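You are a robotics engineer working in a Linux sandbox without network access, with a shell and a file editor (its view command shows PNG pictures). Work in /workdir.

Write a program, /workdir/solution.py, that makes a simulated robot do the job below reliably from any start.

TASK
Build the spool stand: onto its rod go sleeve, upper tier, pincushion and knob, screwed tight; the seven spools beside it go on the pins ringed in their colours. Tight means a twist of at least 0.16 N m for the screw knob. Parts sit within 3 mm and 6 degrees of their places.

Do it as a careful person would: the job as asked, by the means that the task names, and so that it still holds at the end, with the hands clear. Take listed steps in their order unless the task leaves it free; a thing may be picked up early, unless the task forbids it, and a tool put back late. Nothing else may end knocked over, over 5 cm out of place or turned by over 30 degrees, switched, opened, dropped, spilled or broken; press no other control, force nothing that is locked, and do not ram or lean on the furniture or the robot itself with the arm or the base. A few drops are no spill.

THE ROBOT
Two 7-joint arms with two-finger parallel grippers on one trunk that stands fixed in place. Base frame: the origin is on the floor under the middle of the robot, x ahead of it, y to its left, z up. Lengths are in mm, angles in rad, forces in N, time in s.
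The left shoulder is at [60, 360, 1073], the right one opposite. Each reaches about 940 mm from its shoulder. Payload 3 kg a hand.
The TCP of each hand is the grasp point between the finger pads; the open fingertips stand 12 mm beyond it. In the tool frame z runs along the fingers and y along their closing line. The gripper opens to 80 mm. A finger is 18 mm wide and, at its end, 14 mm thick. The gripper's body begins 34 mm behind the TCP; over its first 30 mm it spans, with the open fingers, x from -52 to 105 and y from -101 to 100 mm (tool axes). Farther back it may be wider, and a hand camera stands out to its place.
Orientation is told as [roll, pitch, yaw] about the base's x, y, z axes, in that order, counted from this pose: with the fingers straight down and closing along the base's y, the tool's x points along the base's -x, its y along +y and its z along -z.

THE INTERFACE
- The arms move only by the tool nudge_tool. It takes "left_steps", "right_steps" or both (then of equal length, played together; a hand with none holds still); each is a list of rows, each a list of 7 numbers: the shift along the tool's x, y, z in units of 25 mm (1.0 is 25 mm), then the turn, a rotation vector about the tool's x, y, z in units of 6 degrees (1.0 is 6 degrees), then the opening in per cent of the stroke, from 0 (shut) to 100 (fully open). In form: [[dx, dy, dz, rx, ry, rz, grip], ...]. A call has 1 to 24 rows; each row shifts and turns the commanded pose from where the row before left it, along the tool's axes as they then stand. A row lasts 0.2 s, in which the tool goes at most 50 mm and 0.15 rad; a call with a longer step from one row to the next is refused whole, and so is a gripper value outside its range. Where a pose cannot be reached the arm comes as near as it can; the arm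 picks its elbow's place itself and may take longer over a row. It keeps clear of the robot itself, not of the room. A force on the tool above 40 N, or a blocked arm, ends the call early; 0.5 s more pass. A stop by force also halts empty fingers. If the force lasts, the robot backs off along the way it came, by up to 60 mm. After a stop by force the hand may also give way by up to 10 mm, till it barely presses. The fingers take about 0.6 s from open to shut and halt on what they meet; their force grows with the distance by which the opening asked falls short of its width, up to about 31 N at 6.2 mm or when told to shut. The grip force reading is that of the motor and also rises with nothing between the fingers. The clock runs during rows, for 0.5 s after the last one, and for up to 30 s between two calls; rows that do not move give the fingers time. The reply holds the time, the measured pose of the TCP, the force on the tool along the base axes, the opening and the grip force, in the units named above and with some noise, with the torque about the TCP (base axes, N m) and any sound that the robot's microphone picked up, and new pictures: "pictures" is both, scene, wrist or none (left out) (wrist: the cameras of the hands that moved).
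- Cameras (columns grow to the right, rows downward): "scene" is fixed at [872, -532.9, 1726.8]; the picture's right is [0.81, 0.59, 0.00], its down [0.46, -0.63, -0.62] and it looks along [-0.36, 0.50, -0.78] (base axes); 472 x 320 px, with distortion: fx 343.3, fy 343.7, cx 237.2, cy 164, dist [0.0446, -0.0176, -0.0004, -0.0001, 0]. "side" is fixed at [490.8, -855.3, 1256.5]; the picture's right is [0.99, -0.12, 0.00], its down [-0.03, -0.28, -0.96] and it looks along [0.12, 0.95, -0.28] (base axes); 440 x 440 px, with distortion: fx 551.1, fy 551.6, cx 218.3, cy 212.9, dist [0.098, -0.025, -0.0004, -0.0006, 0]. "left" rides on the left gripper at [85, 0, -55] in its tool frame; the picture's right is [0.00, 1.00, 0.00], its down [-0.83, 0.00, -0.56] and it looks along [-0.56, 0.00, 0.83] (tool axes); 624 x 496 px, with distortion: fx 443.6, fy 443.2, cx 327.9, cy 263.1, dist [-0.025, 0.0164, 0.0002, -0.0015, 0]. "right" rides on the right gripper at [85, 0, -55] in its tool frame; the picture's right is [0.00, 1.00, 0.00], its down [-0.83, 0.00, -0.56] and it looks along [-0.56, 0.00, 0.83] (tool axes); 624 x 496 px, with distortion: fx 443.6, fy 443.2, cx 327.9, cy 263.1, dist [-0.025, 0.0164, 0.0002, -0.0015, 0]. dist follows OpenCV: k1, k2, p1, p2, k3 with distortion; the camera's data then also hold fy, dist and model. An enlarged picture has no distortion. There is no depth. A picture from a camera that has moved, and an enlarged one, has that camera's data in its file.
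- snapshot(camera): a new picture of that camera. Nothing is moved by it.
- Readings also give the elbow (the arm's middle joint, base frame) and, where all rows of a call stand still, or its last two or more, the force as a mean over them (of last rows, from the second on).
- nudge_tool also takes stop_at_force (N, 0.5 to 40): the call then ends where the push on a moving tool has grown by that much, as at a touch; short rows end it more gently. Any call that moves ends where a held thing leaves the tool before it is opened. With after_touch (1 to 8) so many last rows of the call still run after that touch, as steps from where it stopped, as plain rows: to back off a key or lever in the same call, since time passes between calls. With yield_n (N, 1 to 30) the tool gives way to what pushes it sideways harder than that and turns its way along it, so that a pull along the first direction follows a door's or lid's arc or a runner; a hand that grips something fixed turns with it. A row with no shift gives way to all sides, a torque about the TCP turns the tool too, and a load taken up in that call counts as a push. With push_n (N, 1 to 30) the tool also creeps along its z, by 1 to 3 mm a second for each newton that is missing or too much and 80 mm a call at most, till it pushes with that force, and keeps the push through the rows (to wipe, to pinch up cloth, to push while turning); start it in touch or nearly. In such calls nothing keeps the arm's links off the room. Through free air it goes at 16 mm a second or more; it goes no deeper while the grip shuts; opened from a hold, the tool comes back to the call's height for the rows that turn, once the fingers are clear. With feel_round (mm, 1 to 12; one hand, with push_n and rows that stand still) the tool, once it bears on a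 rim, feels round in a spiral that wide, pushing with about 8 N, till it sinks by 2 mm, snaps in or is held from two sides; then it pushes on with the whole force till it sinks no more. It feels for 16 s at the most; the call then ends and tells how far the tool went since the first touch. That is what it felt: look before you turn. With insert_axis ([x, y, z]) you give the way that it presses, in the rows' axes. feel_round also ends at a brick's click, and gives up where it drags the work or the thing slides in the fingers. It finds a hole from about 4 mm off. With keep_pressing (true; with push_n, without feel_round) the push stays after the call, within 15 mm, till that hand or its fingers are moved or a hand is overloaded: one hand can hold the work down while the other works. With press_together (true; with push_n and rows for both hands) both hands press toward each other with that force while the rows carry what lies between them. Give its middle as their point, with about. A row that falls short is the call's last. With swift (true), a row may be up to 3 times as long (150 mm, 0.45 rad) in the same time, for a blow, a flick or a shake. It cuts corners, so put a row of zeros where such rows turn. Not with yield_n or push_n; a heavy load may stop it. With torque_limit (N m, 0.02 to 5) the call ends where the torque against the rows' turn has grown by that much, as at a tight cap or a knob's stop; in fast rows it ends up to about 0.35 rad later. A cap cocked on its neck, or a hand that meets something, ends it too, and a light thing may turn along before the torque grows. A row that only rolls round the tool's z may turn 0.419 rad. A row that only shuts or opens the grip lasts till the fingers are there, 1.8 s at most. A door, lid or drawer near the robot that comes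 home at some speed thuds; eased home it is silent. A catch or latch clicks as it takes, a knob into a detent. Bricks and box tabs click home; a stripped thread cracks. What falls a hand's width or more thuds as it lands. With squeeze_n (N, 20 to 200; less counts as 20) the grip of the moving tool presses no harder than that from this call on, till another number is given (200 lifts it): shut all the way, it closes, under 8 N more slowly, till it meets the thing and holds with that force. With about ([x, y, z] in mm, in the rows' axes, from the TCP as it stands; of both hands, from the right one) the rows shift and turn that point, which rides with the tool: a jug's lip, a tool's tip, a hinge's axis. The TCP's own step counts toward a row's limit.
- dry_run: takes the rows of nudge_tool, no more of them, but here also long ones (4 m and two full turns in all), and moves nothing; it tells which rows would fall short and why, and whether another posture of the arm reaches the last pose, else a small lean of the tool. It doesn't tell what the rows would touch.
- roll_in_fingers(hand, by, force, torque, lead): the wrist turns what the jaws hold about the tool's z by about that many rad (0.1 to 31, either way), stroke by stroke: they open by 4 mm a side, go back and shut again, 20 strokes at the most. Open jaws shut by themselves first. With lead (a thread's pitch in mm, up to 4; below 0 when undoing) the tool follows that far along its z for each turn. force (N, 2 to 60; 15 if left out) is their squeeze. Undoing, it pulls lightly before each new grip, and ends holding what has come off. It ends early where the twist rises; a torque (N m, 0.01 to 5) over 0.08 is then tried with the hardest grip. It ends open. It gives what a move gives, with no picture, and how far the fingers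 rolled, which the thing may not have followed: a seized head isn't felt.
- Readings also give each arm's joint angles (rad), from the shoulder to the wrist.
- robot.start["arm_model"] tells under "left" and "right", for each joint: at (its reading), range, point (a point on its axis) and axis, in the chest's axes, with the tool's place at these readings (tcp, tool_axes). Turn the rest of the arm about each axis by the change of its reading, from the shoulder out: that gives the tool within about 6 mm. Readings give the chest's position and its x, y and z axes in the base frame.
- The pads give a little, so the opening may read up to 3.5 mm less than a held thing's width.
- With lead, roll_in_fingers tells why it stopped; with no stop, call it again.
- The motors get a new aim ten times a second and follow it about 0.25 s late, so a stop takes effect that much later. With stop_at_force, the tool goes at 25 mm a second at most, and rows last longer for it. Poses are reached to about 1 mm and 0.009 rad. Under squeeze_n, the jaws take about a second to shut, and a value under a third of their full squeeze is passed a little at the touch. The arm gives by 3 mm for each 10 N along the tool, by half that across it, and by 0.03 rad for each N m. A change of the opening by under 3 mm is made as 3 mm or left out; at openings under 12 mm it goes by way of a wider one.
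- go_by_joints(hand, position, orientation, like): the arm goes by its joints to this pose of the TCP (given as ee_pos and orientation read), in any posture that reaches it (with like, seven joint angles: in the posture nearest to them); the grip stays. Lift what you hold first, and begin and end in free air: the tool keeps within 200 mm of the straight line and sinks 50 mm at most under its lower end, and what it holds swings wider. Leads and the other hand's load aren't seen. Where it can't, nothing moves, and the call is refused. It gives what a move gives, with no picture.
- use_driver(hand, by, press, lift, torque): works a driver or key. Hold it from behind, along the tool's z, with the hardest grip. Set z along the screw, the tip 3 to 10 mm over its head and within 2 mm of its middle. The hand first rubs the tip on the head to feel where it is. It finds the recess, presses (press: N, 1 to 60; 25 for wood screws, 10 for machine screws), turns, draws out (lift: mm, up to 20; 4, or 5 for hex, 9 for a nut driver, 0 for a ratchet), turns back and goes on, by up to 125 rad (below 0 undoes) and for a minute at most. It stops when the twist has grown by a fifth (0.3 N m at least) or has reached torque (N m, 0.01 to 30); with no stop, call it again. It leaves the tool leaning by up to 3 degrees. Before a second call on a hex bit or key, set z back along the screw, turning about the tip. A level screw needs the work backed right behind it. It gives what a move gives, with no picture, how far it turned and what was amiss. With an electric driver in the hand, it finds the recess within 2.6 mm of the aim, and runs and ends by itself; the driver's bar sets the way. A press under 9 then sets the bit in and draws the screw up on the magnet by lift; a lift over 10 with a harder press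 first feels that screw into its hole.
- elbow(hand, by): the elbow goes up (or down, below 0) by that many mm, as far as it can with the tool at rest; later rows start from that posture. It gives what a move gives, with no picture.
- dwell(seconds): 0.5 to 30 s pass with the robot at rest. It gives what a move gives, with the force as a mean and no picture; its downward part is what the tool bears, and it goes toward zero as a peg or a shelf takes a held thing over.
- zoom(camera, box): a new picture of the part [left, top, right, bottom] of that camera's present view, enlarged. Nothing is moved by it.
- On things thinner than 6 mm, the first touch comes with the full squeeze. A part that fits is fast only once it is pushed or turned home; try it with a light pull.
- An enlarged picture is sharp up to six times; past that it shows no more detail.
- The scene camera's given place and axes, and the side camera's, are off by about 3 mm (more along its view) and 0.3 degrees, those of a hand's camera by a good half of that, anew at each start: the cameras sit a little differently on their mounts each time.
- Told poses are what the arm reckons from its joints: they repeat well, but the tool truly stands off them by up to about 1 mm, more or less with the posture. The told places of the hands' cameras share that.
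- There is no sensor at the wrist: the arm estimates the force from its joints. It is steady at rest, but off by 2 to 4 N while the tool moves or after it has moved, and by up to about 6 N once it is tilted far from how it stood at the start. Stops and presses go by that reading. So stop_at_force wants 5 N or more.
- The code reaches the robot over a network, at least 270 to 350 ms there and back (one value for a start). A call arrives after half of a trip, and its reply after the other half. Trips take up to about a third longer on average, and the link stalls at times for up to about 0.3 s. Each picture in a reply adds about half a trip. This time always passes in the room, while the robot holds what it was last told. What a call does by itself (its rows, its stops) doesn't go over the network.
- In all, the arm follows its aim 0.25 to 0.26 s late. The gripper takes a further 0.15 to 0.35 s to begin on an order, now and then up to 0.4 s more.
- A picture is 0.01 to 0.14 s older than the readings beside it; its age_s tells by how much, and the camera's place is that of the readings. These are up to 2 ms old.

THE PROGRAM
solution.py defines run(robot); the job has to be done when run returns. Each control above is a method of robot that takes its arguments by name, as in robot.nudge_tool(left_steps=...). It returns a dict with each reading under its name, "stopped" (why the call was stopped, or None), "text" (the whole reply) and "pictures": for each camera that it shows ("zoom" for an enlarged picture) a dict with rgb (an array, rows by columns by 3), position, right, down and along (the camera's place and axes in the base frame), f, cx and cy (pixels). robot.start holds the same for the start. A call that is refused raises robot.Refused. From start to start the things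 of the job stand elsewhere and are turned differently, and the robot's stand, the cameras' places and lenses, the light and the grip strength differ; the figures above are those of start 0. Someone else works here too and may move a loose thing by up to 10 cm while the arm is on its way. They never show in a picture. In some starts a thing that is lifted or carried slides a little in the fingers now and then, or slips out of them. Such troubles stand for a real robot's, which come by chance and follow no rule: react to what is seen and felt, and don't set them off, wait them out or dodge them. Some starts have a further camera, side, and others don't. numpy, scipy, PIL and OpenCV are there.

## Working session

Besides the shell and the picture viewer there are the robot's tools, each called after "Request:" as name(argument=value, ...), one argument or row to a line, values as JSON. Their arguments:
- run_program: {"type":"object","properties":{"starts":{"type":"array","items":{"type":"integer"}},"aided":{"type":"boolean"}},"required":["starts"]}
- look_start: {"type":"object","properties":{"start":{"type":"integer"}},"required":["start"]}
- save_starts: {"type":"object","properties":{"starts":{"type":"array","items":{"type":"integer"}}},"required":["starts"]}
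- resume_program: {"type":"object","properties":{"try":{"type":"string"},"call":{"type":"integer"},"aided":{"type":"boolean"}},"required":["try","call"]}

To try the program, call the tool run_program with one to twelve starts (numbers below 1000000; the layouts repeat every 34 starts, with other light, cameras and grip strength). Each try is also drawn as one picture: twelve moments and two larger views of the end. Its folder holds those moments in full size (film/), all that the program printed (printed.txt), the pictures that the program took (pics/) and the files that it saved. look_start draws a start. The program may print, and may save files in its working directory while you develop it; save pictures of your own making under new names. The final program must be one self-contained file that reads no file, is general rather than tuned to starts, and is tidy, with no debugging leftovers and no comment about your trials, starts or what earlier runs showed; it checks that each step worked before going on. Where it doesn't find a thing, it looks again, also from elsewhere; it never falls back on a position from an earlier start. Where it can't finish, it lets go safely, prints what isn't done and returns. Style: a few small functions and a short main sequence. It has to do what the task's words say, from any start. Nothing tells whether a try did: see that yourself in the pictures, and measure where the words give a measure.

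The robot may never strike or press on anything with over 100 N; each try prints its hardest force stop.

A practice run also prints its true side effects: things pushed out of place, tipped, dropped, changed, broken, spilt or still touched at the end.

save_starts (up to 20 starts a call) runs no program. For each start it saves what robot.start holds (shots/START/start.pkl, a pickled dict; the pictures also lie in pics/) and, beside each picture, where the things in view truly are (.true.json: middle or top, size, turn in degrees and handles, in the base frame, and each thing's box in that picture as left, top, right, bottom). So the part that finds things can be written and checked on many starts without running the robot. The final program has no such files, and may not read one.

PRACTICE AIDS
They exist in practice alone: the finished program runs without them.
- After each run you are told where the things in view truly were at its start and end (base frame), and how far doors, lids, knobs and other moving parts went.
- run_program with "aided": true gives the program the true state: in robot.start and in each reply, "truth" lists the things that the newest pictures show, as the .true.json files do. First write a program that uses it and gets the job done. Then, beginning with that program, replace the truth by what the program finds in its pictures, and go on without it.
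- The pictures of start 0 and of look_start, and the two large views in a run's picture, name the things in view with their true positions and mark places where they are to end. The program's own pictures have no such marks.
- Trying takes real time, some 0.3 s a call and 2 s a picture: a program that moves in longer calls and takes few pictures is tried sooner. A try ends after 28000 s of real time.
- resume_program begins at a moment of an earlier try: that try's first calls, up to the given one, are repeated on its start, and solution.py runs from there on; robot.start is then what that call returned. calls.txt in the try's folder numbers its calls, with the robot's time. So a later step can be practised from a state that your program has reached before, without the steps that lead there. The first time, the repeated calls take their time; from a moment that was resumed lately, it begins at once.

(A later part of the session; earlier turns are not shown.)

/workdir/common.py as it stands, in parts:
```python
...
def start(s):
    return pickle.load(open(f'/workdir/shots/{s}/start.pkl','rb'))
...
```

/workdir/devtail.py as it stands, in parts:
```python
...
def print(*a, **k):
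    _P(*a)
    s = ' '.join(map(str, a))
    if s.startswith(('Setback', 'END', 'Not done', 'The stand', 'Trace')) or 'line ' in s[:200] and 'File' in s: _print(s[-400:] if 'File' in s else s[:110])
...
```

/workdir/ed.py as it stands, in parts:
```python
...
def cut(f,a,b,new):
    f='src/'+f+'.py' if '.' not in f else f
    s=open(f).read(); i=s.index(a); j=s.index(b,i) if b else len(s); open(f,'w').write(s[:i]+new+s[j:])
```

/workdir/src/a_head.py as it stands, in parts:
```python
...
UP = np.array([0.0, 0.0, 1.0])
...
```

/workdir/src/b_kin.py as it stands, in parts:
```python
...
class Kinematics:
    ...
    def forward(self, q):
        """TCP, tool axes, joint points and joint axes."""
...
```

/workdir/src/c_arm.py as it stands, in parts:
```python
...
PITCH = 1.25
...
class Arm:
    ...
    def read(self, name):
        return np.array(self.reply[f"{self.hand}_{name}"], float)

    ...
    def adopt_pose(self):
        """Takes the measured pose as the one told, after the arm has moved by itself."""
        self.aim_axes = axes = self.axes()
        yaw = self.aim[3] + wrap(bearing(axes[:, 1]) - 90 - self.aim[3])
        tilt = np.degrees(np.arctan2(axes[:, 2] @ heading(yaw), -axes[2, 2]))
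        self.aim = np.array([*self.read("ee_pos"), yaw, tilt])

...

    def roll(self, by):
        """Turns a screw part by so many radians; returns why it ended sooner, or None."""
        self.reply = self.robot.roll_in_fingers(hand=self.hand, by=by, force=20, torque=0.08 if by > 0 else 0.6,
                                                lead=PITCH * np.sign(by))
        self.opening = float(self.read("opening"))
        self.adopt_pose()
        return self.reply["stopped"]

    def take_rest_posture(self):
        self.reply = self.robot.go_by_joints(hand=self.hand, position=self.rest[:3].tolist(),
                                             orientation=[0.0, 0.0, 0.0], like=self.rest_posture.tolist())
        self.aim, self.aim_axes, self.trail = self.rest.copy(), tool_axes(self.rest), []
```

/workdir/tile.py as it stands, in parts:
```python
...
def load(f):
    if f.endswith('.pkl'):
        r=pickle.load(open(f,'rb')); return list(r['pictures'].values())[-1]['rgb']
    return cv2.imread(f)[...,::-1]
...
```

```bash
cd /workdir && cat src/f_find.py; cat devtail.py devdrop.py mk.sh sm.py plan_test.py
```

```text
# ---------------------------------------------------------------- finding the parts

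def ground_grid(pictures, cell, margin=330.0):
    """Points of the counter's plane around the middles of the pictures."""
    middles = np.array([p.position + p.axes[2] * (COUNTER - p.position[2]) / p.axes[2, 2] for p in pictures])
    xs, ys = (np.arange(middles[:, k].min() - margin, middles[:, k].max() + margin, cell) for k in (0, 1))
    return np.stack(np.meshgrid(xs, ys, [COUNTER], indexing="ij"), -1)[:, :, 0].astype(np.float32)


def from_above(picture, grid, height):
    """The picture laid onto the grid at this height over the counter, and where it has data."""
    coarse = picture.pixels(grid[::4, ::4] + height * UP).astype(np.float32)
    pixels = cv2.warpAffine(coarse, 4.0 * np.eye(2, 3), grid.shape[1::-1], borderMode=cv2.BORDER_REPLICATE)
    return lookup(picture.rgb, pixels), picture.shows(pixels)


def round_faces(pictures, kind):
    """Foot places under the level discs that have the size and height of this kind's face."""
    cell, (radius, height) = 1.5, kind.face
    grid = ground_grid(pictures, cell)
    total, views = 0.0, 0.0
    for picture in pictures:
        rgb, seen = from_above(picture, grid, height)
        total, views = total + edge_field(rgb) * seen[..., None], views + seen
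    half = int(radius / cell) + 4
    offsets = np.dstack(np.meshgrid(*[np.arange(-half, half + 1.0)] * 2))
    rim = np.exp(-0.5 * (np.linalg.norm(offsets, axis=2) - radius / cell) ** 2)
    kernel = doubled(unit(offsets)) * (rim / rim.sum())[..., None]
    mean = total / (views + 0.5)[..., None]
    score = sum(cv2.filter2D(mean[..., k], -1, kernel[..., k]) for k in (0, 1))
    peaks = np.argwhere((score == ndimage.maximum_filter(score, half)) & (score > 0.4))
    return [(grid[at].astype(float), score[at]) for at in map(tuple, peaks)]


def ring_points(centre, radius, height):
    return centre + height * UP + radius * heading(np.arange(0.0, 360.0, 10.0))


def colour_at(pictures, points, parts):
    """The median colour of those points that are in sight."""
    colours = np.vstack([lookup(p.rgb, p.pixels(points))[in_sight(p, points, parts)] for p in pictures])
    return np.median(colours, 0) if len(colours) else np.array([0.0, 255.0, 255.0])


def colour_gap(rgb, hue):
    """0 for the same hue, about 1 for one 60 degrees off, or between white and a full colour."""
    red, green, blue = np.moveaxis(rgb, -1, 0)
    fullness = np.minimum((1 - rgb.min(-1) / (rgb.max(-1) + 1)) / 0.3, 1.0)
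    seen = fullness * np.exp(1j * np.arctan2(3 ** 0.5 * (green - blue), 2 * red - green - blue))
    return np.abs(seen - (0 if hue is None else np.exp(1j * np.radians(hue))))


def darkest_view(pictures, points):
    """The colours of these points without glare, which moves with the view."""
    darkest = np.full(points.shape, 255.0, np.float32)
    for picture in pictures:
        pixels = picture.pixels(points)
        rgb = lookup(picture.rgb, pixels)
        darker = picture.shows(pixels) & (rgb[..., 0] < darkest[..., 0])
        darkest[darker] = rgb[darker]
    return darkest


def looks_bare(pictures, points):
    red, _, blue = np.moveaxis(darkest_view(pictures, points), -1, 0)
    return (red < 90) & (red - blue < 14)


def has_room(pictures, place, radius, known):
    """Whether this place is clear of the known parts and has bare counter about it."""
    return (all(np.linalg.norm((place - other.middle)[:2]) > radius + other.kind.radius - 8 for other in known)
            and looks_bare(pictures, ring_points(place, radius + 9, 0)).mean() > 0.5)


def fit_any_turn(pictures, part, parts, reach=2.0):
    """Fits a part from each way that it may be turned, takes the best and returns its share."""
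    fits, middle, first = [], part.middle, part.axes
    period = 180 if part.lying else 360 if part.riders else 360 / part.kind.pins[0] if part.kind.pins else 1
    for yaw in np.arange(0.0, period, 15.0):
        axes = upright(yaw) @ first
        part.put(middle - axes[:, 2] * part.kind.height / 2, axes)
        fits.append(locate(pictures, part, parts, reach, 8.0))
    place, axes, share = max(fits, key=lambda fit: fit[2])
    part.put(place, axes)
    return share


def find_standing(pictures, names, known):
    """Those of the named parts that stand upright on the counter, clear of the known ones."""
    found = []
    for kind in dict.fromkeys(WANTED[name][0] for name in names):
        wanted = [name for name in names if WANTED[name][0] is kind]
        spots, costs = [], []
        for place, score in round_faces(pictures, kind):
            if has_room(pictures, place, kind.radius, known + found):
                rgb = colour_at(pictures, ring_points(place, *kind.swatch), [Part("", kind, place)] + known + found)
                spots.append(place)
                costs.append([min(colour_gap(rgb, WANTED[name][1]) + 2 * (0.9 - score), 1.2) for name in wanted])
        for row, column in zip(*linear_sum_assignment(np.reshape(costs, (-1, len(wanted))))):
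            part = Part(wanted[column], kind, spots[row])
            if costs[row][column] < 1.2 and fit_any_turn(pictures, part, known + found) > 0.3:
                found.append(part)
    return found


def find_lying(pictures, name, known):
    """A spool or the sleeve on its side, as a list of one or none: first its colour, then its edges."""
    (kind, hue), cell = WANTED[name], 2.5
    grid, fits = ground_grid(pictures, cell), []
    rgb = darkest_view(pictures, grid + 1.4 * kind.radius * UP)
    patches = (colour_gap(rgb, hue) < 0.55) & (rgb.max(-1) > (100 if hue is None else 40))
    labels, _ = ndimage.label(ndimage.binary_opening(ndimage.binary_closing(patches), np.ones((2, 2))))
    areas = np.bincount(labels.ravel()) * cell ** 2 / (2 * kind.radius * kind.height)
    for label in np.flatnonzero((areas > 0.2) & (areas < 1.7)):
        middle = grid[labels == label].mean(0)
        if has_room(pictures, middle, kind.radius, known):
            part = Part(name, kind, middle + [-kind.height / 2, 0, kind.radius], ON_ITS_SIDE)
            fits.append((fit_any_turn(pictures, part, known, 8.0), part))
    return [part for share, part in sorted(fits, key=lambda fit: fit[0])[-1:] if share > 0.35]


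def assign_seats(pictures, parts):
    """Gives each part its host and seat; a spool's pin is the one ringed in its colour."""
    base, tier = parts["base"], parts["tier"]
    level = BASE.pins[2]
    for name in ("sleeve", "tier", "pincushion", "knob"):
        parts[name].host, parts[name].seat = base, level * UP
        level += parts[name].kind.height
    spools = {parts[f"{colour} spool"]: hue for colour, hue in THREAD_HUES.items()}
    seats = [(host, at + host.kind.pins[2] * UP) for host in (base, tier) for at in pin_places(*host.kind.pins[:2])]
    seats = [(host, seat) for host, seat in seats
             if not any(spool.mounted and spool.host is host and np.allclose(spool.seat, seat) for spool in spools)]
    rings = [colour_at(pictures, ring_points(host.place + host.axes @ seat, 12, 0), parts.values())
             for host, seat in seats]
    loose = [spool for spool in spools if not spool.mounted]
    costs = [[colour_gap(rgb, spools[spool]) ** 2 for rgb in rings] for spool in loose]
    for spool, column in zip(loose, linear_sum_assignment(np.reshape(costs, (len(loose), len(rings))))[1]):
        spool.host, spool.seat = seats[column]


def find_stand(pictures, base):
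    """Finds the base again, with what it carries."""
    fits = []
    for place in [base.place, *(place for place, _ in round_faces(pictures, BASE))]:
        base.put(place, base.axes)
        fits.append((fit_any_turn(pictures, base, []), base.place, base.axes))
    base.put(*max(fits, key=lambda fit: fit[0])[1:])
    return base.family()


def find_parts(pictures, base=None):
    """The parts in these pictures by name. One that has left its seat is looked for with the loose ones."""
    stand = find_stand(pictures, base) if base else []
    found = [part for part in stand if part.riders or not in_view(pictures, part, stand)
             or locate(pictures, part, stand, 1.0)[2] > 0.3 or part is base]
    found += find_standing(pictures, [name for name in WANTED if name not in [part.name for part in found]], found)
    for name, (kind, _) in WANTED.items():
        if kind in (SPOOL, SLEEVE) and name not in [part.name for part in found]:
            found += find_lying(pictures, name, found)
    parts = {part.name: part for part in found}
    for part in stand:
        if parts.setdefault(part.name, part) is not part:
            part.host.riders.remove(part)
    return parts


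# ---------------------------------------------------------------- mapping the rest of the counter

def edge_agreement(pictures, grid, height):
    """How well the pictures agree that a level edge lies at this height, and their number."""
    total, power, views = 0.0, 0.0, 0.0
    for picture in pictures:
        rgb, seen = from_above(picture, grid, height)
        grey = cv2.GaussianBlur(np.sqrt(rgb @ np.float32([0.5, 0.35, 0.15])), (0, 0), 0.7)
        slope = cv2.Sobel(grey, -1, 1, 0, scale=1 / 8) + 1j * cv2.Sobel(grey, -1, 0, 1, scale=1 / 8)
        slope *= cv2.erode(seen.astype(np.float32), np.ones((5, 5))) / np.hypot(np.abs(slope), 0.25)
        total, power, views = total + slope, power + np.abs(slope) ** 2, views + seen
    pairs = np.maximum(views * (views - 1), 2)
    return cv2.GaussianBlur((np.abs(total) ** 2 - power) / pairs, (0, 0), 1.5), views


def height_map(pictures, grid):
    """Heights over the counter of the edges that several pictures agree on."""
    cell, levels = grid[1, 0, 0] - grid[0, 0, 0], np.arange(0.0, 160.0, 5.0)
    scores = []
    for height in levels:
        agreement, views = edge_agreement(pictures, grid, height)
        scores.append((agreement * np.minimum(views / 3.5, 1)).astype(np.float32))
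    votes = np.zeros((len(levels), *grid.shape[:2]), np.uint8)
    for picture in pictures:
        rays = grid[::2, ::2] - picture.position
        rays = rays[picture.shows(picture.pixels(grid[::2, ::2]))]
        reach = (COUNTER + levels[:, None] - picture.position[2]) / rays[:, 2]
        cells = (picture.position[:2] + reach[..., None] * rays[:, :2] - grid[0, 0, :2]) / cell
        along = np.array([lookup(score, at[:, ::-1]) for score, at in zip(scores, cells)])
        best = along.argmax(0)
        rival = np.where(np.abs(np.arange(len(levels))[:, None] - best) > 4, along, 0).max(0)
        sure = np.flatnonzero((along.max(0) > 0.3) & (along.max(0) > rival + 0.12))
        hit = np.zeros(votes.shape, bool)
        hit[(best[sure], *cells[best[sure], sure].round().astype(int).clip(0, np.array(grid.shape[:2]) - 1).T)] = True
        votes += ndimage.maximum_filter(hit, (3, 2, 2))
    solid = votes >= 2
    labels, _ = ndimage.label(solid, np.ones((3, 3, 3)))
    solid &= (np.bincount(labels.ravel()) > 60)[labels]
    return (solid * levels[:, None, None]).max(0)


def covering_posts(grid, mask, top):
    """A few posts of this height that cover the mask."""
    cell = grid[1, 0, 0] - grid[0, 0, 0]
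    depth, posts = ndimage.distance_transform_edt(mask) * cell, []
    points, depth = grid[mask][:, :2], depth[mask]
    uncovered = depth > 0
    while uncovered.any():
        gaps = np.linalg.norm(points - points[uncovered][np.argmax(depth[uncovered])], axis=1)
        best = np.argmax(np.where(gaps <= depth + 3, depth - 0.01 * gaps, -1))
        posts.append([*points[best], depth[best] - 2, top])
        uncovered &= np.linalg.norm(points - points[best], axis=1) > depth[best] + 6
    return posts


def clutter_posts(grid, heights, bare):
    """Posts over the raised patches. A small patch counts only beside something on the counter."""
    posts, beside = [], ndimage.distance_transform_edt(bare)
    for low, high, cells in ((20, 40, 2), (40, 70, 18), (70, 110, 8), (110, 160, 0)):
        patches = ndimage.binary_closing((heights >= low) & (heights < high), iterations=2)
        labels, count = ndimage.label(ndimage.binary_dilation(patches, iterations=3))
        for patch in (patches & (labels == label) for label in range(1, count + 1)):
            if patch.sum() > 150 or (patch.sum() > 12 and np.median(beside[patch]) < cells):
                top = COUNTER + np.percentile(heights[patch], 90) + 1
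                posts += covering_posts(grid, ndimage.binary_fill_holes(patch), top)
    posts = np.reshape(posts, (-1, 4))
    # The top of a tall thing lies outside the pictures: behind its rim, take it to be taller.
    unseen = posts[posts[:, 3] > COUNTER + 112]
    unseen[:, :2] += 42 * unit(unseen[:, :2])
    unseen[:, 3] = COUNTER + 225
    return np.vstack([posts, unseen])


def map_counter(pictures, parts):
    """Posts that cover the clutter, and spots [x, y, free radius] of the bare counter."""
    cell = 2.5
    grid = ground_grid(pictures, cell)
    heights, bare = height_map(pictures, grid), looks_bare(pictures, grid)
    for x, y, radius, top in posts_of(parts):
        near = np.linalg.norm(grid[..., :2] - [x, y], axis=2) < radius + 10
        heights[near & (heights < top + 25 - COUNTER)] = 0
        bare |= near
    labels, _ = ndimage.label(ndimage.binary_opening(bare, iterations=3))
    counter = ndimage.binary_closing(labels == np.argmax(np.bincount(labels[labels > 0])), iterations=3)
    outline_cells = cv2.convexHull(np.argwhere(counter)[:, ::-1].astype(np.int32))
    inland = ndimage.binary_erosion(cv2.fillConvexPoly(np.zeros(bare.shape, np.uint8), outline_cells, 1), iterations=8)
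    posts = clutter_posts(grid, heights * inland, bare | ~inland)
    posts = posts[(posts[:, 2] > 3) | (room_among(posts, posts_of(parts)) > 17)]    # halos of the parts
    spots = np.dstack([grid[..., :2], ndimage.distance_transform_edt(counter) * cell])[::8, ::8].reshape(-1, 3)
    spots[:, 2] = np.minimum(spots[:, 2], room_among(spots, posts))
    return posts, spots[spots[:, 2] > 30].astype(float)


import pickle as _pk, traceback as _tb, time as _time
_S = dict(truth={}, n=0, t=0, planner=None, now={})
def _short(n): return {'spool stand base':'base','upper tier':'tier','brass sleeve':'sleeve','screw knob':'knob'}.get(n,n.replace('cotton ',''))
_F = open('log.txt', 'w'); _print = print; _ALL = []
def _P(*a, **k): _print(*a, file=_F, flush=True)
def print(*a, **k):
    _P(*a)
    s = ' '.join(map(str, a))
    if s.startswith(('Setback', 'END', 'Not done', 'The stand', 'Trace')) or 'line ' in s[:200] and 'File' in s: _print(s[-400:] if 'File' in s else s[:110])
class _Spy:
    def __init__(s, robot): s._r = robot; s.start = robot.start; s.Refused = robot.Refused
    def __getattr__(s, name):
        def call(**k):
            r = getattr(s._r, name)(**k); _S['n'] += 1; _S['t'] = r.get('time_s', _S['t']); _S['reply'] = r
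            T = r.get('truth'); _ALL.append((_S['n'], name, k, {a: b for a, b in r.items() if a not in ('pictures', 'text', 'truth')}))
            if T and r.get('pictures'):
                _S['now'] = {}
                for t in T:
                    n = _short(t['name']); old = _S['truth'].get(n); _S['truth'][n] = _S['now'][n] = t
                    if old and n not in ('press stud','dog biscuit','thread reel') and sum(_short(u['name']) == n for u in T) == 1 and _S.get('part') not in ('knob', 'base') and n != _S.get('part') and 'foot_top_z' in t and (np.linalg.norm(np.array(old['centre']) - t['centre']) > 2.5 or abs(t['tilt']-old['tilt']) > 3):
                        print('   !! MOVED', n, old['centre'], '->', t['centre'], 'tilt', t['tilt'], 'call', _S['n'])
            if r.get('stopped') and "row's line" not in r['stopped']: print('   !! stopped', _S['n'], r['stopped'][:150])
            for line in r.get('text', '').split('\n'):
                if any(w in line for w in ('sound', 'heard', 'thud', 'crack', 'click')): print('   !! text', _S['n'], line[:200])
            return r
        return call
def _parts(): return [(p.name, p.place.copy(), p.axes.copy(), p.mounted) for p in _S['planner'].parts.values()]
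def _tint(p): return np.median(p.lens['rgb'].reshape(-1,3)/(p.rgb.reshape(-1,3)+1e-3),0)
def _log(tag, part, before, picture):
    t = _S['now'].get(part.name); fit = _S.get('fit', (0, 0, -1))
    _P('  %3d %5.0fs %-5s %-12s at %s d %s tilt %.1f share %.2f %s' % (_S['n'], _S['t'], tag, part.name, part.place.round(1), (part.place - before).round(1), np.degrees(np.arccos(min(part.axes[2, 2], 1))), fit[2], 'err %s truetilt %s' % (np.round(part.middle - t['centre'], 1), t['tilt']) if t and picture else ''))
    if picture: _pk.dump(dict(tag=tag, name=part.name, place=part.place, axes=part.axes, share=fit[2], position=picture.position, shot=picture.lens, usable=picture.usable > 0, tint=_tint(picture), parts=_parts(), reply={k: v for k, v in _S['reply'].items() if k != 'pictures'}, scene=_S['reply']['pictures'].get('scene')), open('c%03d_%s.pkl' % (_S['n'], tag), 'wb'))
def _wrap(owner, name):
    def deco(f):
        old = owner[name] if isinstance(owner, dict) else getattr(owner, name)
        new = lambda *a, **k: f(old, *a, **k)
        owner.__setitem__(name, new) if isinstance(owner, dict) else setattr(owner, name, new)
    return deco
_G = globals()
@_wrap(_G, 'align')
def _(old, *a): r = old(*a); _S['fit'] = r; return r
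@_wrap(Errand, 'look')
def _(old, s): _S['pic'] = None; _S['pic'] = old(s); return _S['pic']
@_wrap(Errand, 'sight')
def _(old, s, picture, part, reach):
    before = part.place.copy(); _S['fit'] = (0, 0, -1)
    try: old(s, picture, part, reach)
    finally: _log('sight', part, before, picture)
@_wrap(Errand, 'check_load')
def _(old, s):
    before = s.part.place.copy()
    try: return old(s)
    finally: _log('load', s.part, before, _S['pic'])
@_wrap(_G, 'lower_load')
def _(old, arm, level, marks=()):
    r = old(arm, level, marks); _P('  %3d %5.0fs lowered left %.1f' % (_S['n'], _S['t'], r)); return r
@_wrap(_G, 'tighten')
def _(old, arm):
    i = len(_ALL); r = old(arm); h = arm.hand
    _P('  TWIST', r, ' '.join('%.0f:%.2f%s' % (np.degrees(x[h+'_orientation'][2]), x[h+'_ft_torque'][2], 'S' if x['stopped'] else '') for _, _, _, x in _ALL[i:])); return r
@_wrap(Errand, 'way_to')
def _(old, s, goal):
    r = old(s, goal); _P('  %3d way to %s %s' % (_S['n'], goal.round(), 'level %.0f' % r[0][1, 2] if r else 'NONE')); return r
@_wrap(Watch, 'likenesses')
def _(old, s, shot, busy):
    L = list(old(s, shot, busy))
    if any(v < 0.62 for _, v in L): _P('   !! watch', _S['n'], [(n, round(float(v), 2)) for n, v in L if v < 0.62]); _pk.dump((s.before.lens, shot), open('w%03d.pkl' % _S['n'], 'wb'))
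    return L
@_wrap(_G, 'find_parts')
def _(old, pictures, base):
    _pk.dump([(p.lens, p.position, p.usable > 0, _tint(p)) for p in pictures], open('views_%d.pkl' % _S['n'], 'wb'))
    r = old(pictures, base); _P('scene', _S['n'], len(r), ' '.join('%s%s %s' % (n[:4], '^' * p.mounted + '_' * bool(p.lying), p.place[:2].round()) for n, p in r.items())); return r
@_wrap(Planner, 'trim_clutter')
def _(old, s):
    _S['planner'] = s; c = s.clutter; _pk.dump((c, s.spots), open('scene_%d.pkl' % _S['n'], 'wb')); old(s); _P('trim', (c - s.clutter).max())
@_wrap(Planner, 'next_move')
def _(old, s):
    _pk.dump(dict(parts=_parts()), open('c%03d_rest.pkl' % _S['n'], 'wb')); m = old(s)
    if m:
        _S['part'] = m.part.name
        _P('MOVE call %d %s %s %s take %s leave %s cost %.0f' % (_S['n'], m.part.name, 'seat' if m.target.host else 'PARK', m.arm.hand, m.take.round(), m.leave.round(), m.cost))
    return m
_run = run
def run(robot):
    np.set_printoptions(suppress=True)
    try: _run(_Spy(robot))
    except Exception: print(_tb.format_exc()[-900:])
    _pk.dump(_ALL, open('all.pkl', 'wb'))
    print('END calls', _S['n'], 'time', _S['t'], 'cpu %.0f' % _time.process_time())

_K = {11: [672.0, -46.0], 12: [644.0, 28.0], 13: [712.0, -193.0]}
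def _layout():
    c = _S.setdefault('c0', _S['truth']['base']['centre'][:2])
    return next((s for s, k in _K.items() if np.allclose(c, k, atol=1.5)), None)
_DROP = {11: ['sleeve', 'white spool'], 13: ['blue spool', 'sleeve', 'purple spool']}
@_wrap(Errand, 'take')
def _(old, s):
    old(s); todo = _DROP.get(_layout(), [])
    if s.part.name in todo:
        todo.remove(s.part.name); a = s.arm; p = a.aim.copy(); print('Setback dev drop', s.part.name)
        a.move(p + [0, 0, 0, 0, -35 * np.sign(p[4] + 1)]); a.set_opening(60); a.move(p)
@_wrap(Planner, 'settle_base')
def _(old, s):
    if _layout() == 12 and not s.base_shifts:
        b = s.parts['base']
        for site, price in s.base_sites():
            if 40 <= price < 60 and site.turn and (m := s.direct(b, site) or s.clear_way(b, site)): print('Setback dev shift'); return m
    return old(s)
#!/bin/bash
cat /workdir/src/*.py /workdir/devtail.py "$@" > /workdir/solution.py
import sys,re,glob
# sm.py RUN [ctx]: lines around trouble
ctx=int(sys.argv[2]) if len(sys.argv)>2 else 1
for f in sorted(glob.glob('runs/%s/log.txt'%sys.argv[1])):
    L=[re.sub(r' +',' ',l.rstrip()).replace('[ ','[').replace('. ',' ').replace('.]',']') for l in open(f)]; out=[]; last=''
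    for i,l in enumerate(L):
        if l.startswith('MOVE call'): last=l
        if l.startswith(('Setback','Not done','Trace',' !! MOVED',' TWIST',' !! watch')):
            if last: out.append('  '+last[5:110]); last=''
            out+=['    '+x[:135] for x in L[i-ctx:i] if not x.startswith(('MOVE','scene','Setb',' TWIST',' !! MOVED')) and ' way ' not in x and not l.startswith((' !!',' TWIST'))]+['  '+l[:260 if 'TWIST' in l else 110]]
    print(f.split('/')[1]); print('\n'.join(out))
exec(open('dev.py').read())
import types,os
num=lambda f:int(''.join(c for c in f.split('/')[-1] if c.isdigit()))
SC={int(f.split('start')[1].split('/')[0])%34:f for f in sorted(glob.glob('runs/*/scene.pkl'))}
for f in sorted(glob.glob('runs/*/scene_3[0-9].pkl')):
    if pickle.load(open(f,'rb'))[1] is not None: SC[int(f.split('start')[1].split('/')[0])%34]=f
def scene(s):
    T=truth(s); parts={short(p.name):p for p in true_parts(T)}
    for n,p in parts.items(): p.name=n
    level=24
    for n in ('sleeve','tier','pincushion','knob'):
        parts[n].host,parts[n].seat=parts['base'],level*UP; level+=parts[n].kind.height
    for i,c in enumerate(('red','blue','yellow','white','green','orange','purple')):
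        h=parts['base' if i<4 else 'tier']; sp=parts[c+' spool']; sp.host=h; sp.seat=pin_places(*h.kind.pins[:2])[i%4]+h.kind.pins[2]*UP
    if s in SC: posts,spots=pickle.load(open(SC[s],'rb'))
    else:
        posts,spots=pickle.load(open(SC[0],'rb')); b=parts['base'].place
        c=[t for n,t in T.items() if 'crank' in n]
        d=np.array(c[0]['centre'][:2])-[825,380] if c else np.array([50*(b[0]>720),np.round((b[1]-30)/50)*50])
        posts[:,:2]+=d; spots[:,:2]+=d
        posts=posts[np.array([room_among(np.array([p.place for p in parts.values()]),q[None]).min()>22 for q in posts])]
    if SC.get(s,SC[0]).endswith('scene.pkl'): posts[:,2:]-=4
    posts=posts[(posts[:, 2] > 3) | (room_among(posts, posts_of(parts.values())) > 17)]
    robot=types.SimpleNamespace(start=start(s),Refused=Exception)
    P=Planner([Arm(robot,h) for h in HANDS]); P.parts,P.clutter,P.spots=parts,posts,spots
    return P
def state(run,k=-1):
    s=int(run.split('start')[1]); P=scene(s%34)
    fs=sorted(glob.glob('runs/%s/c*_sight.pkl'%run)+glob.glob('runs/%s/c*_rest.pkl'%run),key=num); d=pickle.load(open(fs[k],'rb'))
    sc=sorted([f for f in glob.glob('runs/%s/scene_*.pkl'%run) if num(f)<=num(fs[k])],key=num)[-1]
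    P.clutter,P.spots=pickle.load(open(sc,'rb'))
    for n,p,a,m in d['parts']:
        q=P.parts[n]
        if q.kind.pins: a=upright(min(bearing(a[:,0])+np.arange(0,360,360/q.kind.pins[0]),key=lambda y:abs(wrap(y-bearing(q.axes[:,0])))))
        q.place,q.axes=p,a
        if m: q.host.riders.append(q)
    P.clutter=P.clutter[(P.clutter[:, 2] > 3) | (room_among(P.clutter, posts_of(P.parts.values())) > 17)]
    return P
def apply(P,m):
    m.part.put(m.target.foot,np.eye(3) if m.part.lying else upright(m.leave[3]-m.take[3])@m.part.axes)
    if m.target.host: m.part.mount()
    P.note_done(m)
def play(P,tag):
    t=time.time(); line=[]; c=P.clutter; P.trim_clutter(); line.append('trim%d'%(c-P.clutter).max())
    for i in range(24):
        if not next_part(P.parts): break
        m=P.next_move()
        if not m: line.append('FAIL '+next_part(P.parts).name); break
        if not m.target.host or m.cost>15 or m.part.lying: line.append('%s%s%s:%s%d(%.0f)'%('' if m.target.host else '*',m.part.name[:4],'%.0f'%np.linalg.norm(m.target.foot-m.part.place) if m.part.kind is BASE else '',m.arm.hand[0].upper(),m.take[4],m.cost))
        apply(P,m)
    else: line.append('LOOP')
    print(tag,'%.0fs'%(time.time()-t),' '.join(line),flush=True)
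def topview(P,poses=(),k=1.3):
    im=np.zeros((int(620*k),int(900*k),3),np.uint8); b=P.parts['base'].place
    M=upright(-45) if b[1]>300 else np.eye(3)
    def uv(p): q=M@[p[0],p[1],0]; return (int(k*(450-q[1])),int(k*(1080-q[0])))
    for s_ in P.spots: cv2.circle(im,uv(s_),2,(90,90,90),-1)
    ps=P.posts()
    for p in ps[np.argsort(ps[:,3])]: cv2.circle(im,uv(p),int(max(p[2],1)*k),tuple(int(x) for x in cv2.applyColorMap(np.uint8([[min(255,30+p[3]-910)]]),cv2.COLORMAP_JET)[0,0,::-1]),-1)
    for p in P.parts.values():
        if not p.mounted: cv2.putText(im,p.name[:4],uv(p.place),0,.7,(255,255,255),2)
    for q in poses:
        R=tool_axes(q)
        for x,z,a,b_ in HAND_BODY: cv2.line(im,uv(q[:3]+R@[x,a,z]),uv(q[:3]+R@[x,b_,z]),(255,255,255),1)
    return im
def summ(g): return ' '.join('%s[%s]'%(h[0],','.join('%d:%.0f'%(t,c[p[:,4]==t].min()) for t in np.unique(p[:,4]))) for h,(p,c) in zip(HANDS,g))
def why(P):
    p=next_part(P.parts); posts=P.posts(p); seat=seat_of(p); T=P.takes(p,posts); L=P.grips(p,seat,posts)
    print('  ',p.name,p.place.round(),seat.foot.round(),'takes',summ(T),'leaves',summ(L),[(round(m.cost),rehearse(m,posts)) for m in sorted(P.moves(p,seat,T,L),key=lambda m:m.cost)[:4]],np.round(list(P.hardships())))
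if __name__=='__main__':
  for s in sys.argv[1:]:
    P=state(s) if 'start' in s else scene(int(s)); play(P,s+('' if 'start' in s or int(s) in SC else 'g'))
    if next_part(P.parts): why(P)
```

```bash
cd /workdir && cat > rl.py <<'E'
import sys,glob,pickle,numpy as np
np.set_printoptions(suppress=True,linewidth=200)
for f in sorted(glob.glob('runs/%s/all.pkl'%sys.argv[1])):
    A=pickle.load(open(f,'rb')); print(f)
    for i,(n,name,k,r) in enumerate(A):
        if name=='roll_in_fingers':
            h=k['hand']; p=A[i-1][3]
            print('  ',n,k['by'],'yaw %.0f->%.0f q7 %.2f->%.2f z %.1f->%.1f'%(np.degrees(p[h+'_orientation'][2]),np.degrees(r[h+'_orientation'][2]),p[h+'_joint angles'][6],r[h+'_joint angles'][6],p[h+'_ee_pos'][2],r[h+'_ee_pos'][2]),'rolled',r.get('fingers rolled'),r.get('strokes'),'open',r[h+'_opening'],(r['stopped'] or '')[:70])
E
python rl.py '01[78]*'; python - <<'E'
import pickle
s=pickle.load(open('/workdir/shots/0/start.pkl','rb'))
print(s['arm_model']['left']['range'], s['arm_model']['left']['axis'][6])
E
```

```text
runs/017_start10/all.pkl
runs/017_start14/all.pkl
runs/017_start2/all.pkl
   346 20 yaw -8->-67 q7 0.62->1.66 z 1093.4->1090.3 rolled 16.755 6 open 45.8 
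   347 20 yaw -67->-68 q7 1.66->1.66 z 1090.3->1086.9 rolled 15.708 6 open 44.6 
   348 20 yaw -68->81 q7 1.66->-0.92 z 1086.9->1086.3 rolled 4.102 4 open 44.6 the twist at the wrist rose to the torque asked for
runs/017_start20/all.pkl
runs/017_start21/all.pkl
runs/017_start27/all.pkl
   640 20 yaw 0->-80 q7 0.38->1.70 z 1095.3->1090.8 rolled 13.963 5 open 44.8 
   641 20 yaw -80->42 q7 1.70->-0.35 z 1090.8->1087.3 rolled 10.489 8 open 44.8 
   642 20 yaw 42->73 q7 -0.35->-0.87 z 1087.3->1084.1 rolled 12.968 8 open 44.8 the twist at the wrist rose to the torque asked for
runs/017_start28/all.pkl
   374 20 yaw 0->-69 q7 0.52->1.65 z 1095.2->1092.2 rolled 13.788 5 open 44.5 
   375 20 yaw -69->-80 q7 1.65->1.81 z 1092.2->1090.1 rolled 12.758 7 open 44.5 
   376 20 yaw -80->81 q7 1.81->-0.91 z 1090.1->1087.6 rolled 10.42 8 open 44.8 the twist at the wrist rose to the torque asked for
runs/017_start31/all.pkl
runs/017_start4/all.pkl
runs/017_start5/all.pkl
   348 20 yaw 1->-80 q7 0.43->1.74 z 1095.4->1092.5 rolled 13.963 5 open 44.7 
   349 20 yaw -80->-80 q7 1.74->1.73 z 1092.5->1090.4 rolled 12.566 5 open 44.7 
   350 20 yaw -80->87 q7 1.73->-1.05 z 1090.4->1088.2 rolled 10.385 6 open 44.7 the twist at the wrist rose to the torque asked for
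runs/017_start6/all.pkl
   354 20 yaw 1->-79 q7 0.37->1.71 z 1094.8->1091.8 rolled 13.963 5 open 44.6 
   355 20 yaw -79->-80 q7 1.71->1.71 z 1091.8->1088.8 rolled 15.708 6 open 44.6 
   356 20 yaw -80->78 q7 1.71->-0.94 z 1088.8->1087.1 rolled 7.697 5 open 44.6 the twist at the wrist rose to the torque asked for
runs/017_start9/all.pkl
   287 20 yaw 0->-80 q7 0.36->1.71 z 1095.3->1092.8 rolled 13.963 5 open 44.5 
   288 20 yaw -80->-81 q7 1.71->1.71 z 1092.8->1090.7 rolled 15.708 6 open 44.5 
   289 20 yaw -81->80 q7 1.71->-0.99 z 1090.7->1088.9 rolled 7.243 5 open 44.5 the twist at the wrist rose to the torque asked for
runs/018_start10/all.pkl
   688 20 yaw 0->130 q7 0.55->-3.36 z 1094.9->1092.2 rolled 16.581 6 open 45.0 
   689 20 yaw 130->130 q7 -3.36->-3.38 z 1092.2->1090.0 rolled 12.566 5 open 45.0 
   690 20 yaw 130->-130 q7 -3.38->-1.70 z 1090.0->1088.2 rolled 8.133 5 open 44.6 the twist at the wrist rose to the torque asked for
runs/018_start11/all.pkl
runs/018_start12/all.pkl
   386 20 yaw 0->-59 q7 0.66->1.63 z 1096.2->1093.1 rolled 13.631 7 open 45.0 
   387 20 yaw -59->-70 q7 1.63->1.80 z 1093.1->1089.4 rolled 15.882 6 open 44.6 
   388 20 yaw -70->89 q7 1.80->-0.87 z 1089.4->1087.6 rolled 7.243 5 open 44.6 the twist at the wrist rose to the torque asked for
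runs/018_start29/all.pkl
   496 20 yaw 1->130 q7 0.52->-3.39 z 1094.4->1093.1 rolled 16.581 6 open 44.4 
   497 20 yaw 130->131 q7 -3.39->-3.40 z 1093.1->1091.1 rolled 12.584 7 open 44.4 
   498 20 yaw 131->-91 q7 -3.40->-1.09 z 1091.1->1090.0 rolled 7.697 5 open 44.4 the twist at the wrist rose to the torque asked for
   499 -20 yaw -91->79 q7 -1.09->1.78 z 1090.0->1092.3 rolled -15.533 6 open 44.4 
   500 -20 yaw 79->79 q7 1.78->1.79 z 1092.3->1094.6 rolled -12.566 5 open 44.4 
   501 -20 yaw 79->80 q7 1.79->1.80 z 1094.6->1101.2 rolled -9.425 4 open 28.7 it has come off its thread and is still held
[[-2.86234, 2.86234], [-1.72788, 1.72788], [-2.86234, 2.86234], [0.10472, 3.03687], [-2.86234, 2.86234], [-0.57596, 3.12414], [-3.64774, 2.07694]] [0.0001, 0.0003, 1.0]
```

```bash
cd /workdir && grep -H TWIST runs/01[78]*/log.txt | sed 's/runs\///; s/\/log.txt//' | cut -c1-330; cat ca.py; python ca.py 018_start10 691 706 | cut -c1-220
```

```text
018_start10:  TWIST True -85:-0.14 -85:-0.13 -88:-0.03 -92:0.05 -95:-0.09 -99:0.05 -103:-0.18 -106:-0.04S -109:0.01 -113:0.05 -116:0.12 -120:0.22 -123:0.36 -124:-0.15
018_start12:  TWIST True 134:0.00 134:0.00 131:0.07 127:0.22 123:0.08 120:0.08 117:0.20 113:0.22 109:0.33 106:0.30 102:0.27 99:0.48 98:-0.05
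import sys,pickle,numpy as np
np.set_printoptions(suppress=True,linewidth=200)
A=pickle.load(open('runs/%s/all.pkl'%sys.argv[1],'rb'))
for n,name,k,r in A:
    if int(sys.argv[2])<=n<=int(sys.argv[3]):
        h=k.get('hand') or ('left' if 'left_steps' in k else 'right')
        if h+'_ee_pos' not in r: continue
        rows=np.array(k.get(h+'_steps',[[0]*7])); o={a:b for a,b in k.items() if 'steps' not in a and a not in('hand','position','orientation','like','pictures','keep_pressing')}
        print(n,name[:5],h[0],len(rows),(rows[:,:6].sum(0)*[25,25,25,6,6,6]).round().astype(int),''.join('%s=%s '%(a[:6],b) for a,b in o.items() if a!='insert_axis'),r[h+'_ee_pos'],'yaw %.0f'%np.degrees(r[h+'_orientation'][2]),'F',r[h+'_contact_force'],'T',r[h+'_ft_torque'][2],'op',r[h+'_opening'],np.round(r[h+'_joint angles'],2) if len(sys.argv)>4 else '',(r['stopped'] or '')[25:80])
691 nudge l 7 [  0   0   1   0   0 -45]  [707.1, 38.1, 1087.0] yaw -85 F [-1.7, -0.1, 0.0] T -0.17 op 44.6  
692 nudge l 1 [0 0 0 0 0 0]  [707.0, 38.5, 1086.7] yaw -85 F [-2.2, 0.0, -0.2] T -0.14 op 29.3  
693 nudge l 6 [0 0 0 0 0 0] push_n=9  [706.9, 38.5, 1086.7] yaw -85 F [-2.5, 0.3, 8.7] T -0.13 op 29.3  
694 nudge l 2 [0 0 0 0 0 4] push_n=9 torque=0.32  [707.0, 38.5, 1086.6] yaw -88 F [-1.7, 0.2, 8.9] T -0.03 op 29.3  
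695 nudge l 2 [0 0 0 0 0 4] push_n=9 torque=0.32  [707.0, 38.4, 1086.6] yaw -92 F [-2.5, 1.4, 9.4] T 0.05 op 29.3  
696 nudge l 2 [0 0 0 0 0 4] push_n=9 torque=0.32  [706.8, 38.4, 1086.4] yaw -95 F [-0.8, 1.5, 9.2] T -0.09 op 29.3  
697 nudge l 2 [0 0 0 0 0 4] push_n=9 torque=0.32  [706.8, 38.1, 1086.1] yaw -99 F [-1.0, 1.1, 8.7] T 0.05 op 29.1  
698 nudge l 2 [0 0 0 0 0 4] push_n=9 torque=0.32  [706.8, 37.8, 1085.4] yaw -103 F [-1.7, 1.7, 7.6] T -0.18 op 28.9  
699 nudge l 2 [0 0 0 0 0 4] push_n=9 torque=0.32  [706.7, 37.8, 1085.1] yaw -106 F [-2.3, 0.1, 0.4] T -0.04 op 28.7  nd): the torque grew by the amount asked; the commanded
700 nudge l 2 [0 0 0 0 0 4] push_n=9 torque=0.32  [706.7, 37.9, 1085.0] yaw -109 F [-3.8, 0.4, 9.5] T 0.01 op 28.7  
701 nudge l 2 [0 0 0 0 0 4] push_n=9 torque=0.32  [706.7, 37.8, 1084.9] yaw -113 F [-3.0, 1.8, 9.8] T 0.05 op 28.7  
702 nudge l 2 [0 0 0 0 0 4] push_n=9 torque=0.32  [706.6, 37.8, 1084.9] yaw -116 F [-2.3, 1.3, 9.1] T 0.12 op 28.7  
703 nudge l 2 [0 0 0 0 0 4] push_n=9 torque=0.32  [706.7, 37.9, 1085.0] yaw -120 F [-3.7, 2.5, 9.5] T 0.22 op 28.7  
704 nudge l 2 [0 0 0 0 0 4] push_n=9 torque=0.32  [706.7, 37.8, 1084.6] yaw -123 F [-3.2, 2.3, 7.8] T 0.36 op 28.9  
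705 nudge l 1 [0 0 0 0 0 0]  [706.5, 37.6, 1082.2] yaw -124 F [-2.8, 1.5, 6.6] T -0.15 op 38.6  
706 nudge l 1 [0 0 0 0 0 0]  [706.5, 37.6, 1082.2] yaw -124 F [-2.7, 1.5, 6.9] T -0.18 op 38.6  
```

```bash
cd /workdir && cat ed.py && python - <<'E'
from ed import *
cut('src/c_arm.py','    def roll(self, by):','    def take_rest_posture','''    def roll(self, by):
        """Turns a screw part by so many radians at the most; returns how far, and whether something ended it."""
        q = self.read("joint angles")
        self.reply = self.robot.roll_in_fingers(hand=self.hand, by=by, force=20, torque=0.08 if by > 0 else 0.6,
                                                lead=PITCH * np.sign(by))
        turn = (self.read("joint angles") - q) @ self.kin.forward(q[None])[3][0] @ UP
        self.aim, self.opening = self.aim + [0, 0, 0, np.degrees(turn), 0], float(self.read("opening"))
        self.adopt_pose()
        return self.reply["fingers rolled"], bool(self.reply["stopped"])

''')
E
grep -n "def roll" -A14 src/c_arm.py
```

```text
def sub(f,a,b,n=1):
    f='src/'+f+'.py' if '.' not in f else f
    s=open(f).read(); assert s.count(a)>=1,(f,a); open(f,'w').write(s.replace(a,b) if n==0 else s.replace(a,b,n))
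def cut(f,a,b,new):
    f='src/'+f+'.py' if '.' not in f else f
    s=open(f).read(); i=s.index(a); j=s.index(b,i) if b else len(s); open(f,'w').write(s[:i]+new+s[j:])
113:    def roll(self, by):
114-        """Turns a screw part by so many radians at the most; returns how far, and whether something ended it."""
115-        q = self.read("joint angles")
116-        self.reply = self.robot.roll_in_fingers(hand=self.hand, by=by, force=20, torque=0.08 if by > 0 else 0.6,
117-                                                lead=PITCH * np.sign(by))
118-        turn = (self.read("joint angles") - q) @ self.kin.forward(q[None])[3][0] @ UP
119-        self.aim, self.opening = self.aim + [0, 0, 0, np.degrees(turn), 0], float(self.read("opening"))
120-        self.adopt_pose()
121-        return self.reply["fingers rolled"], bool(self.reply["stopped"])
122-
123-    def take_rest_posture(self):
124-        self.reply = self.robot.go_by_joints(hand=self.hand, position=self.rest[:3].tolist(),
125-                                             orientation=[0.0, 0.0, 0.0], like=self.rest_posture.tolist())
126-        self.aim, self.aim_axes, self.trail = self.rest.copy(), tool_axes(self.rest), []
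127-
```

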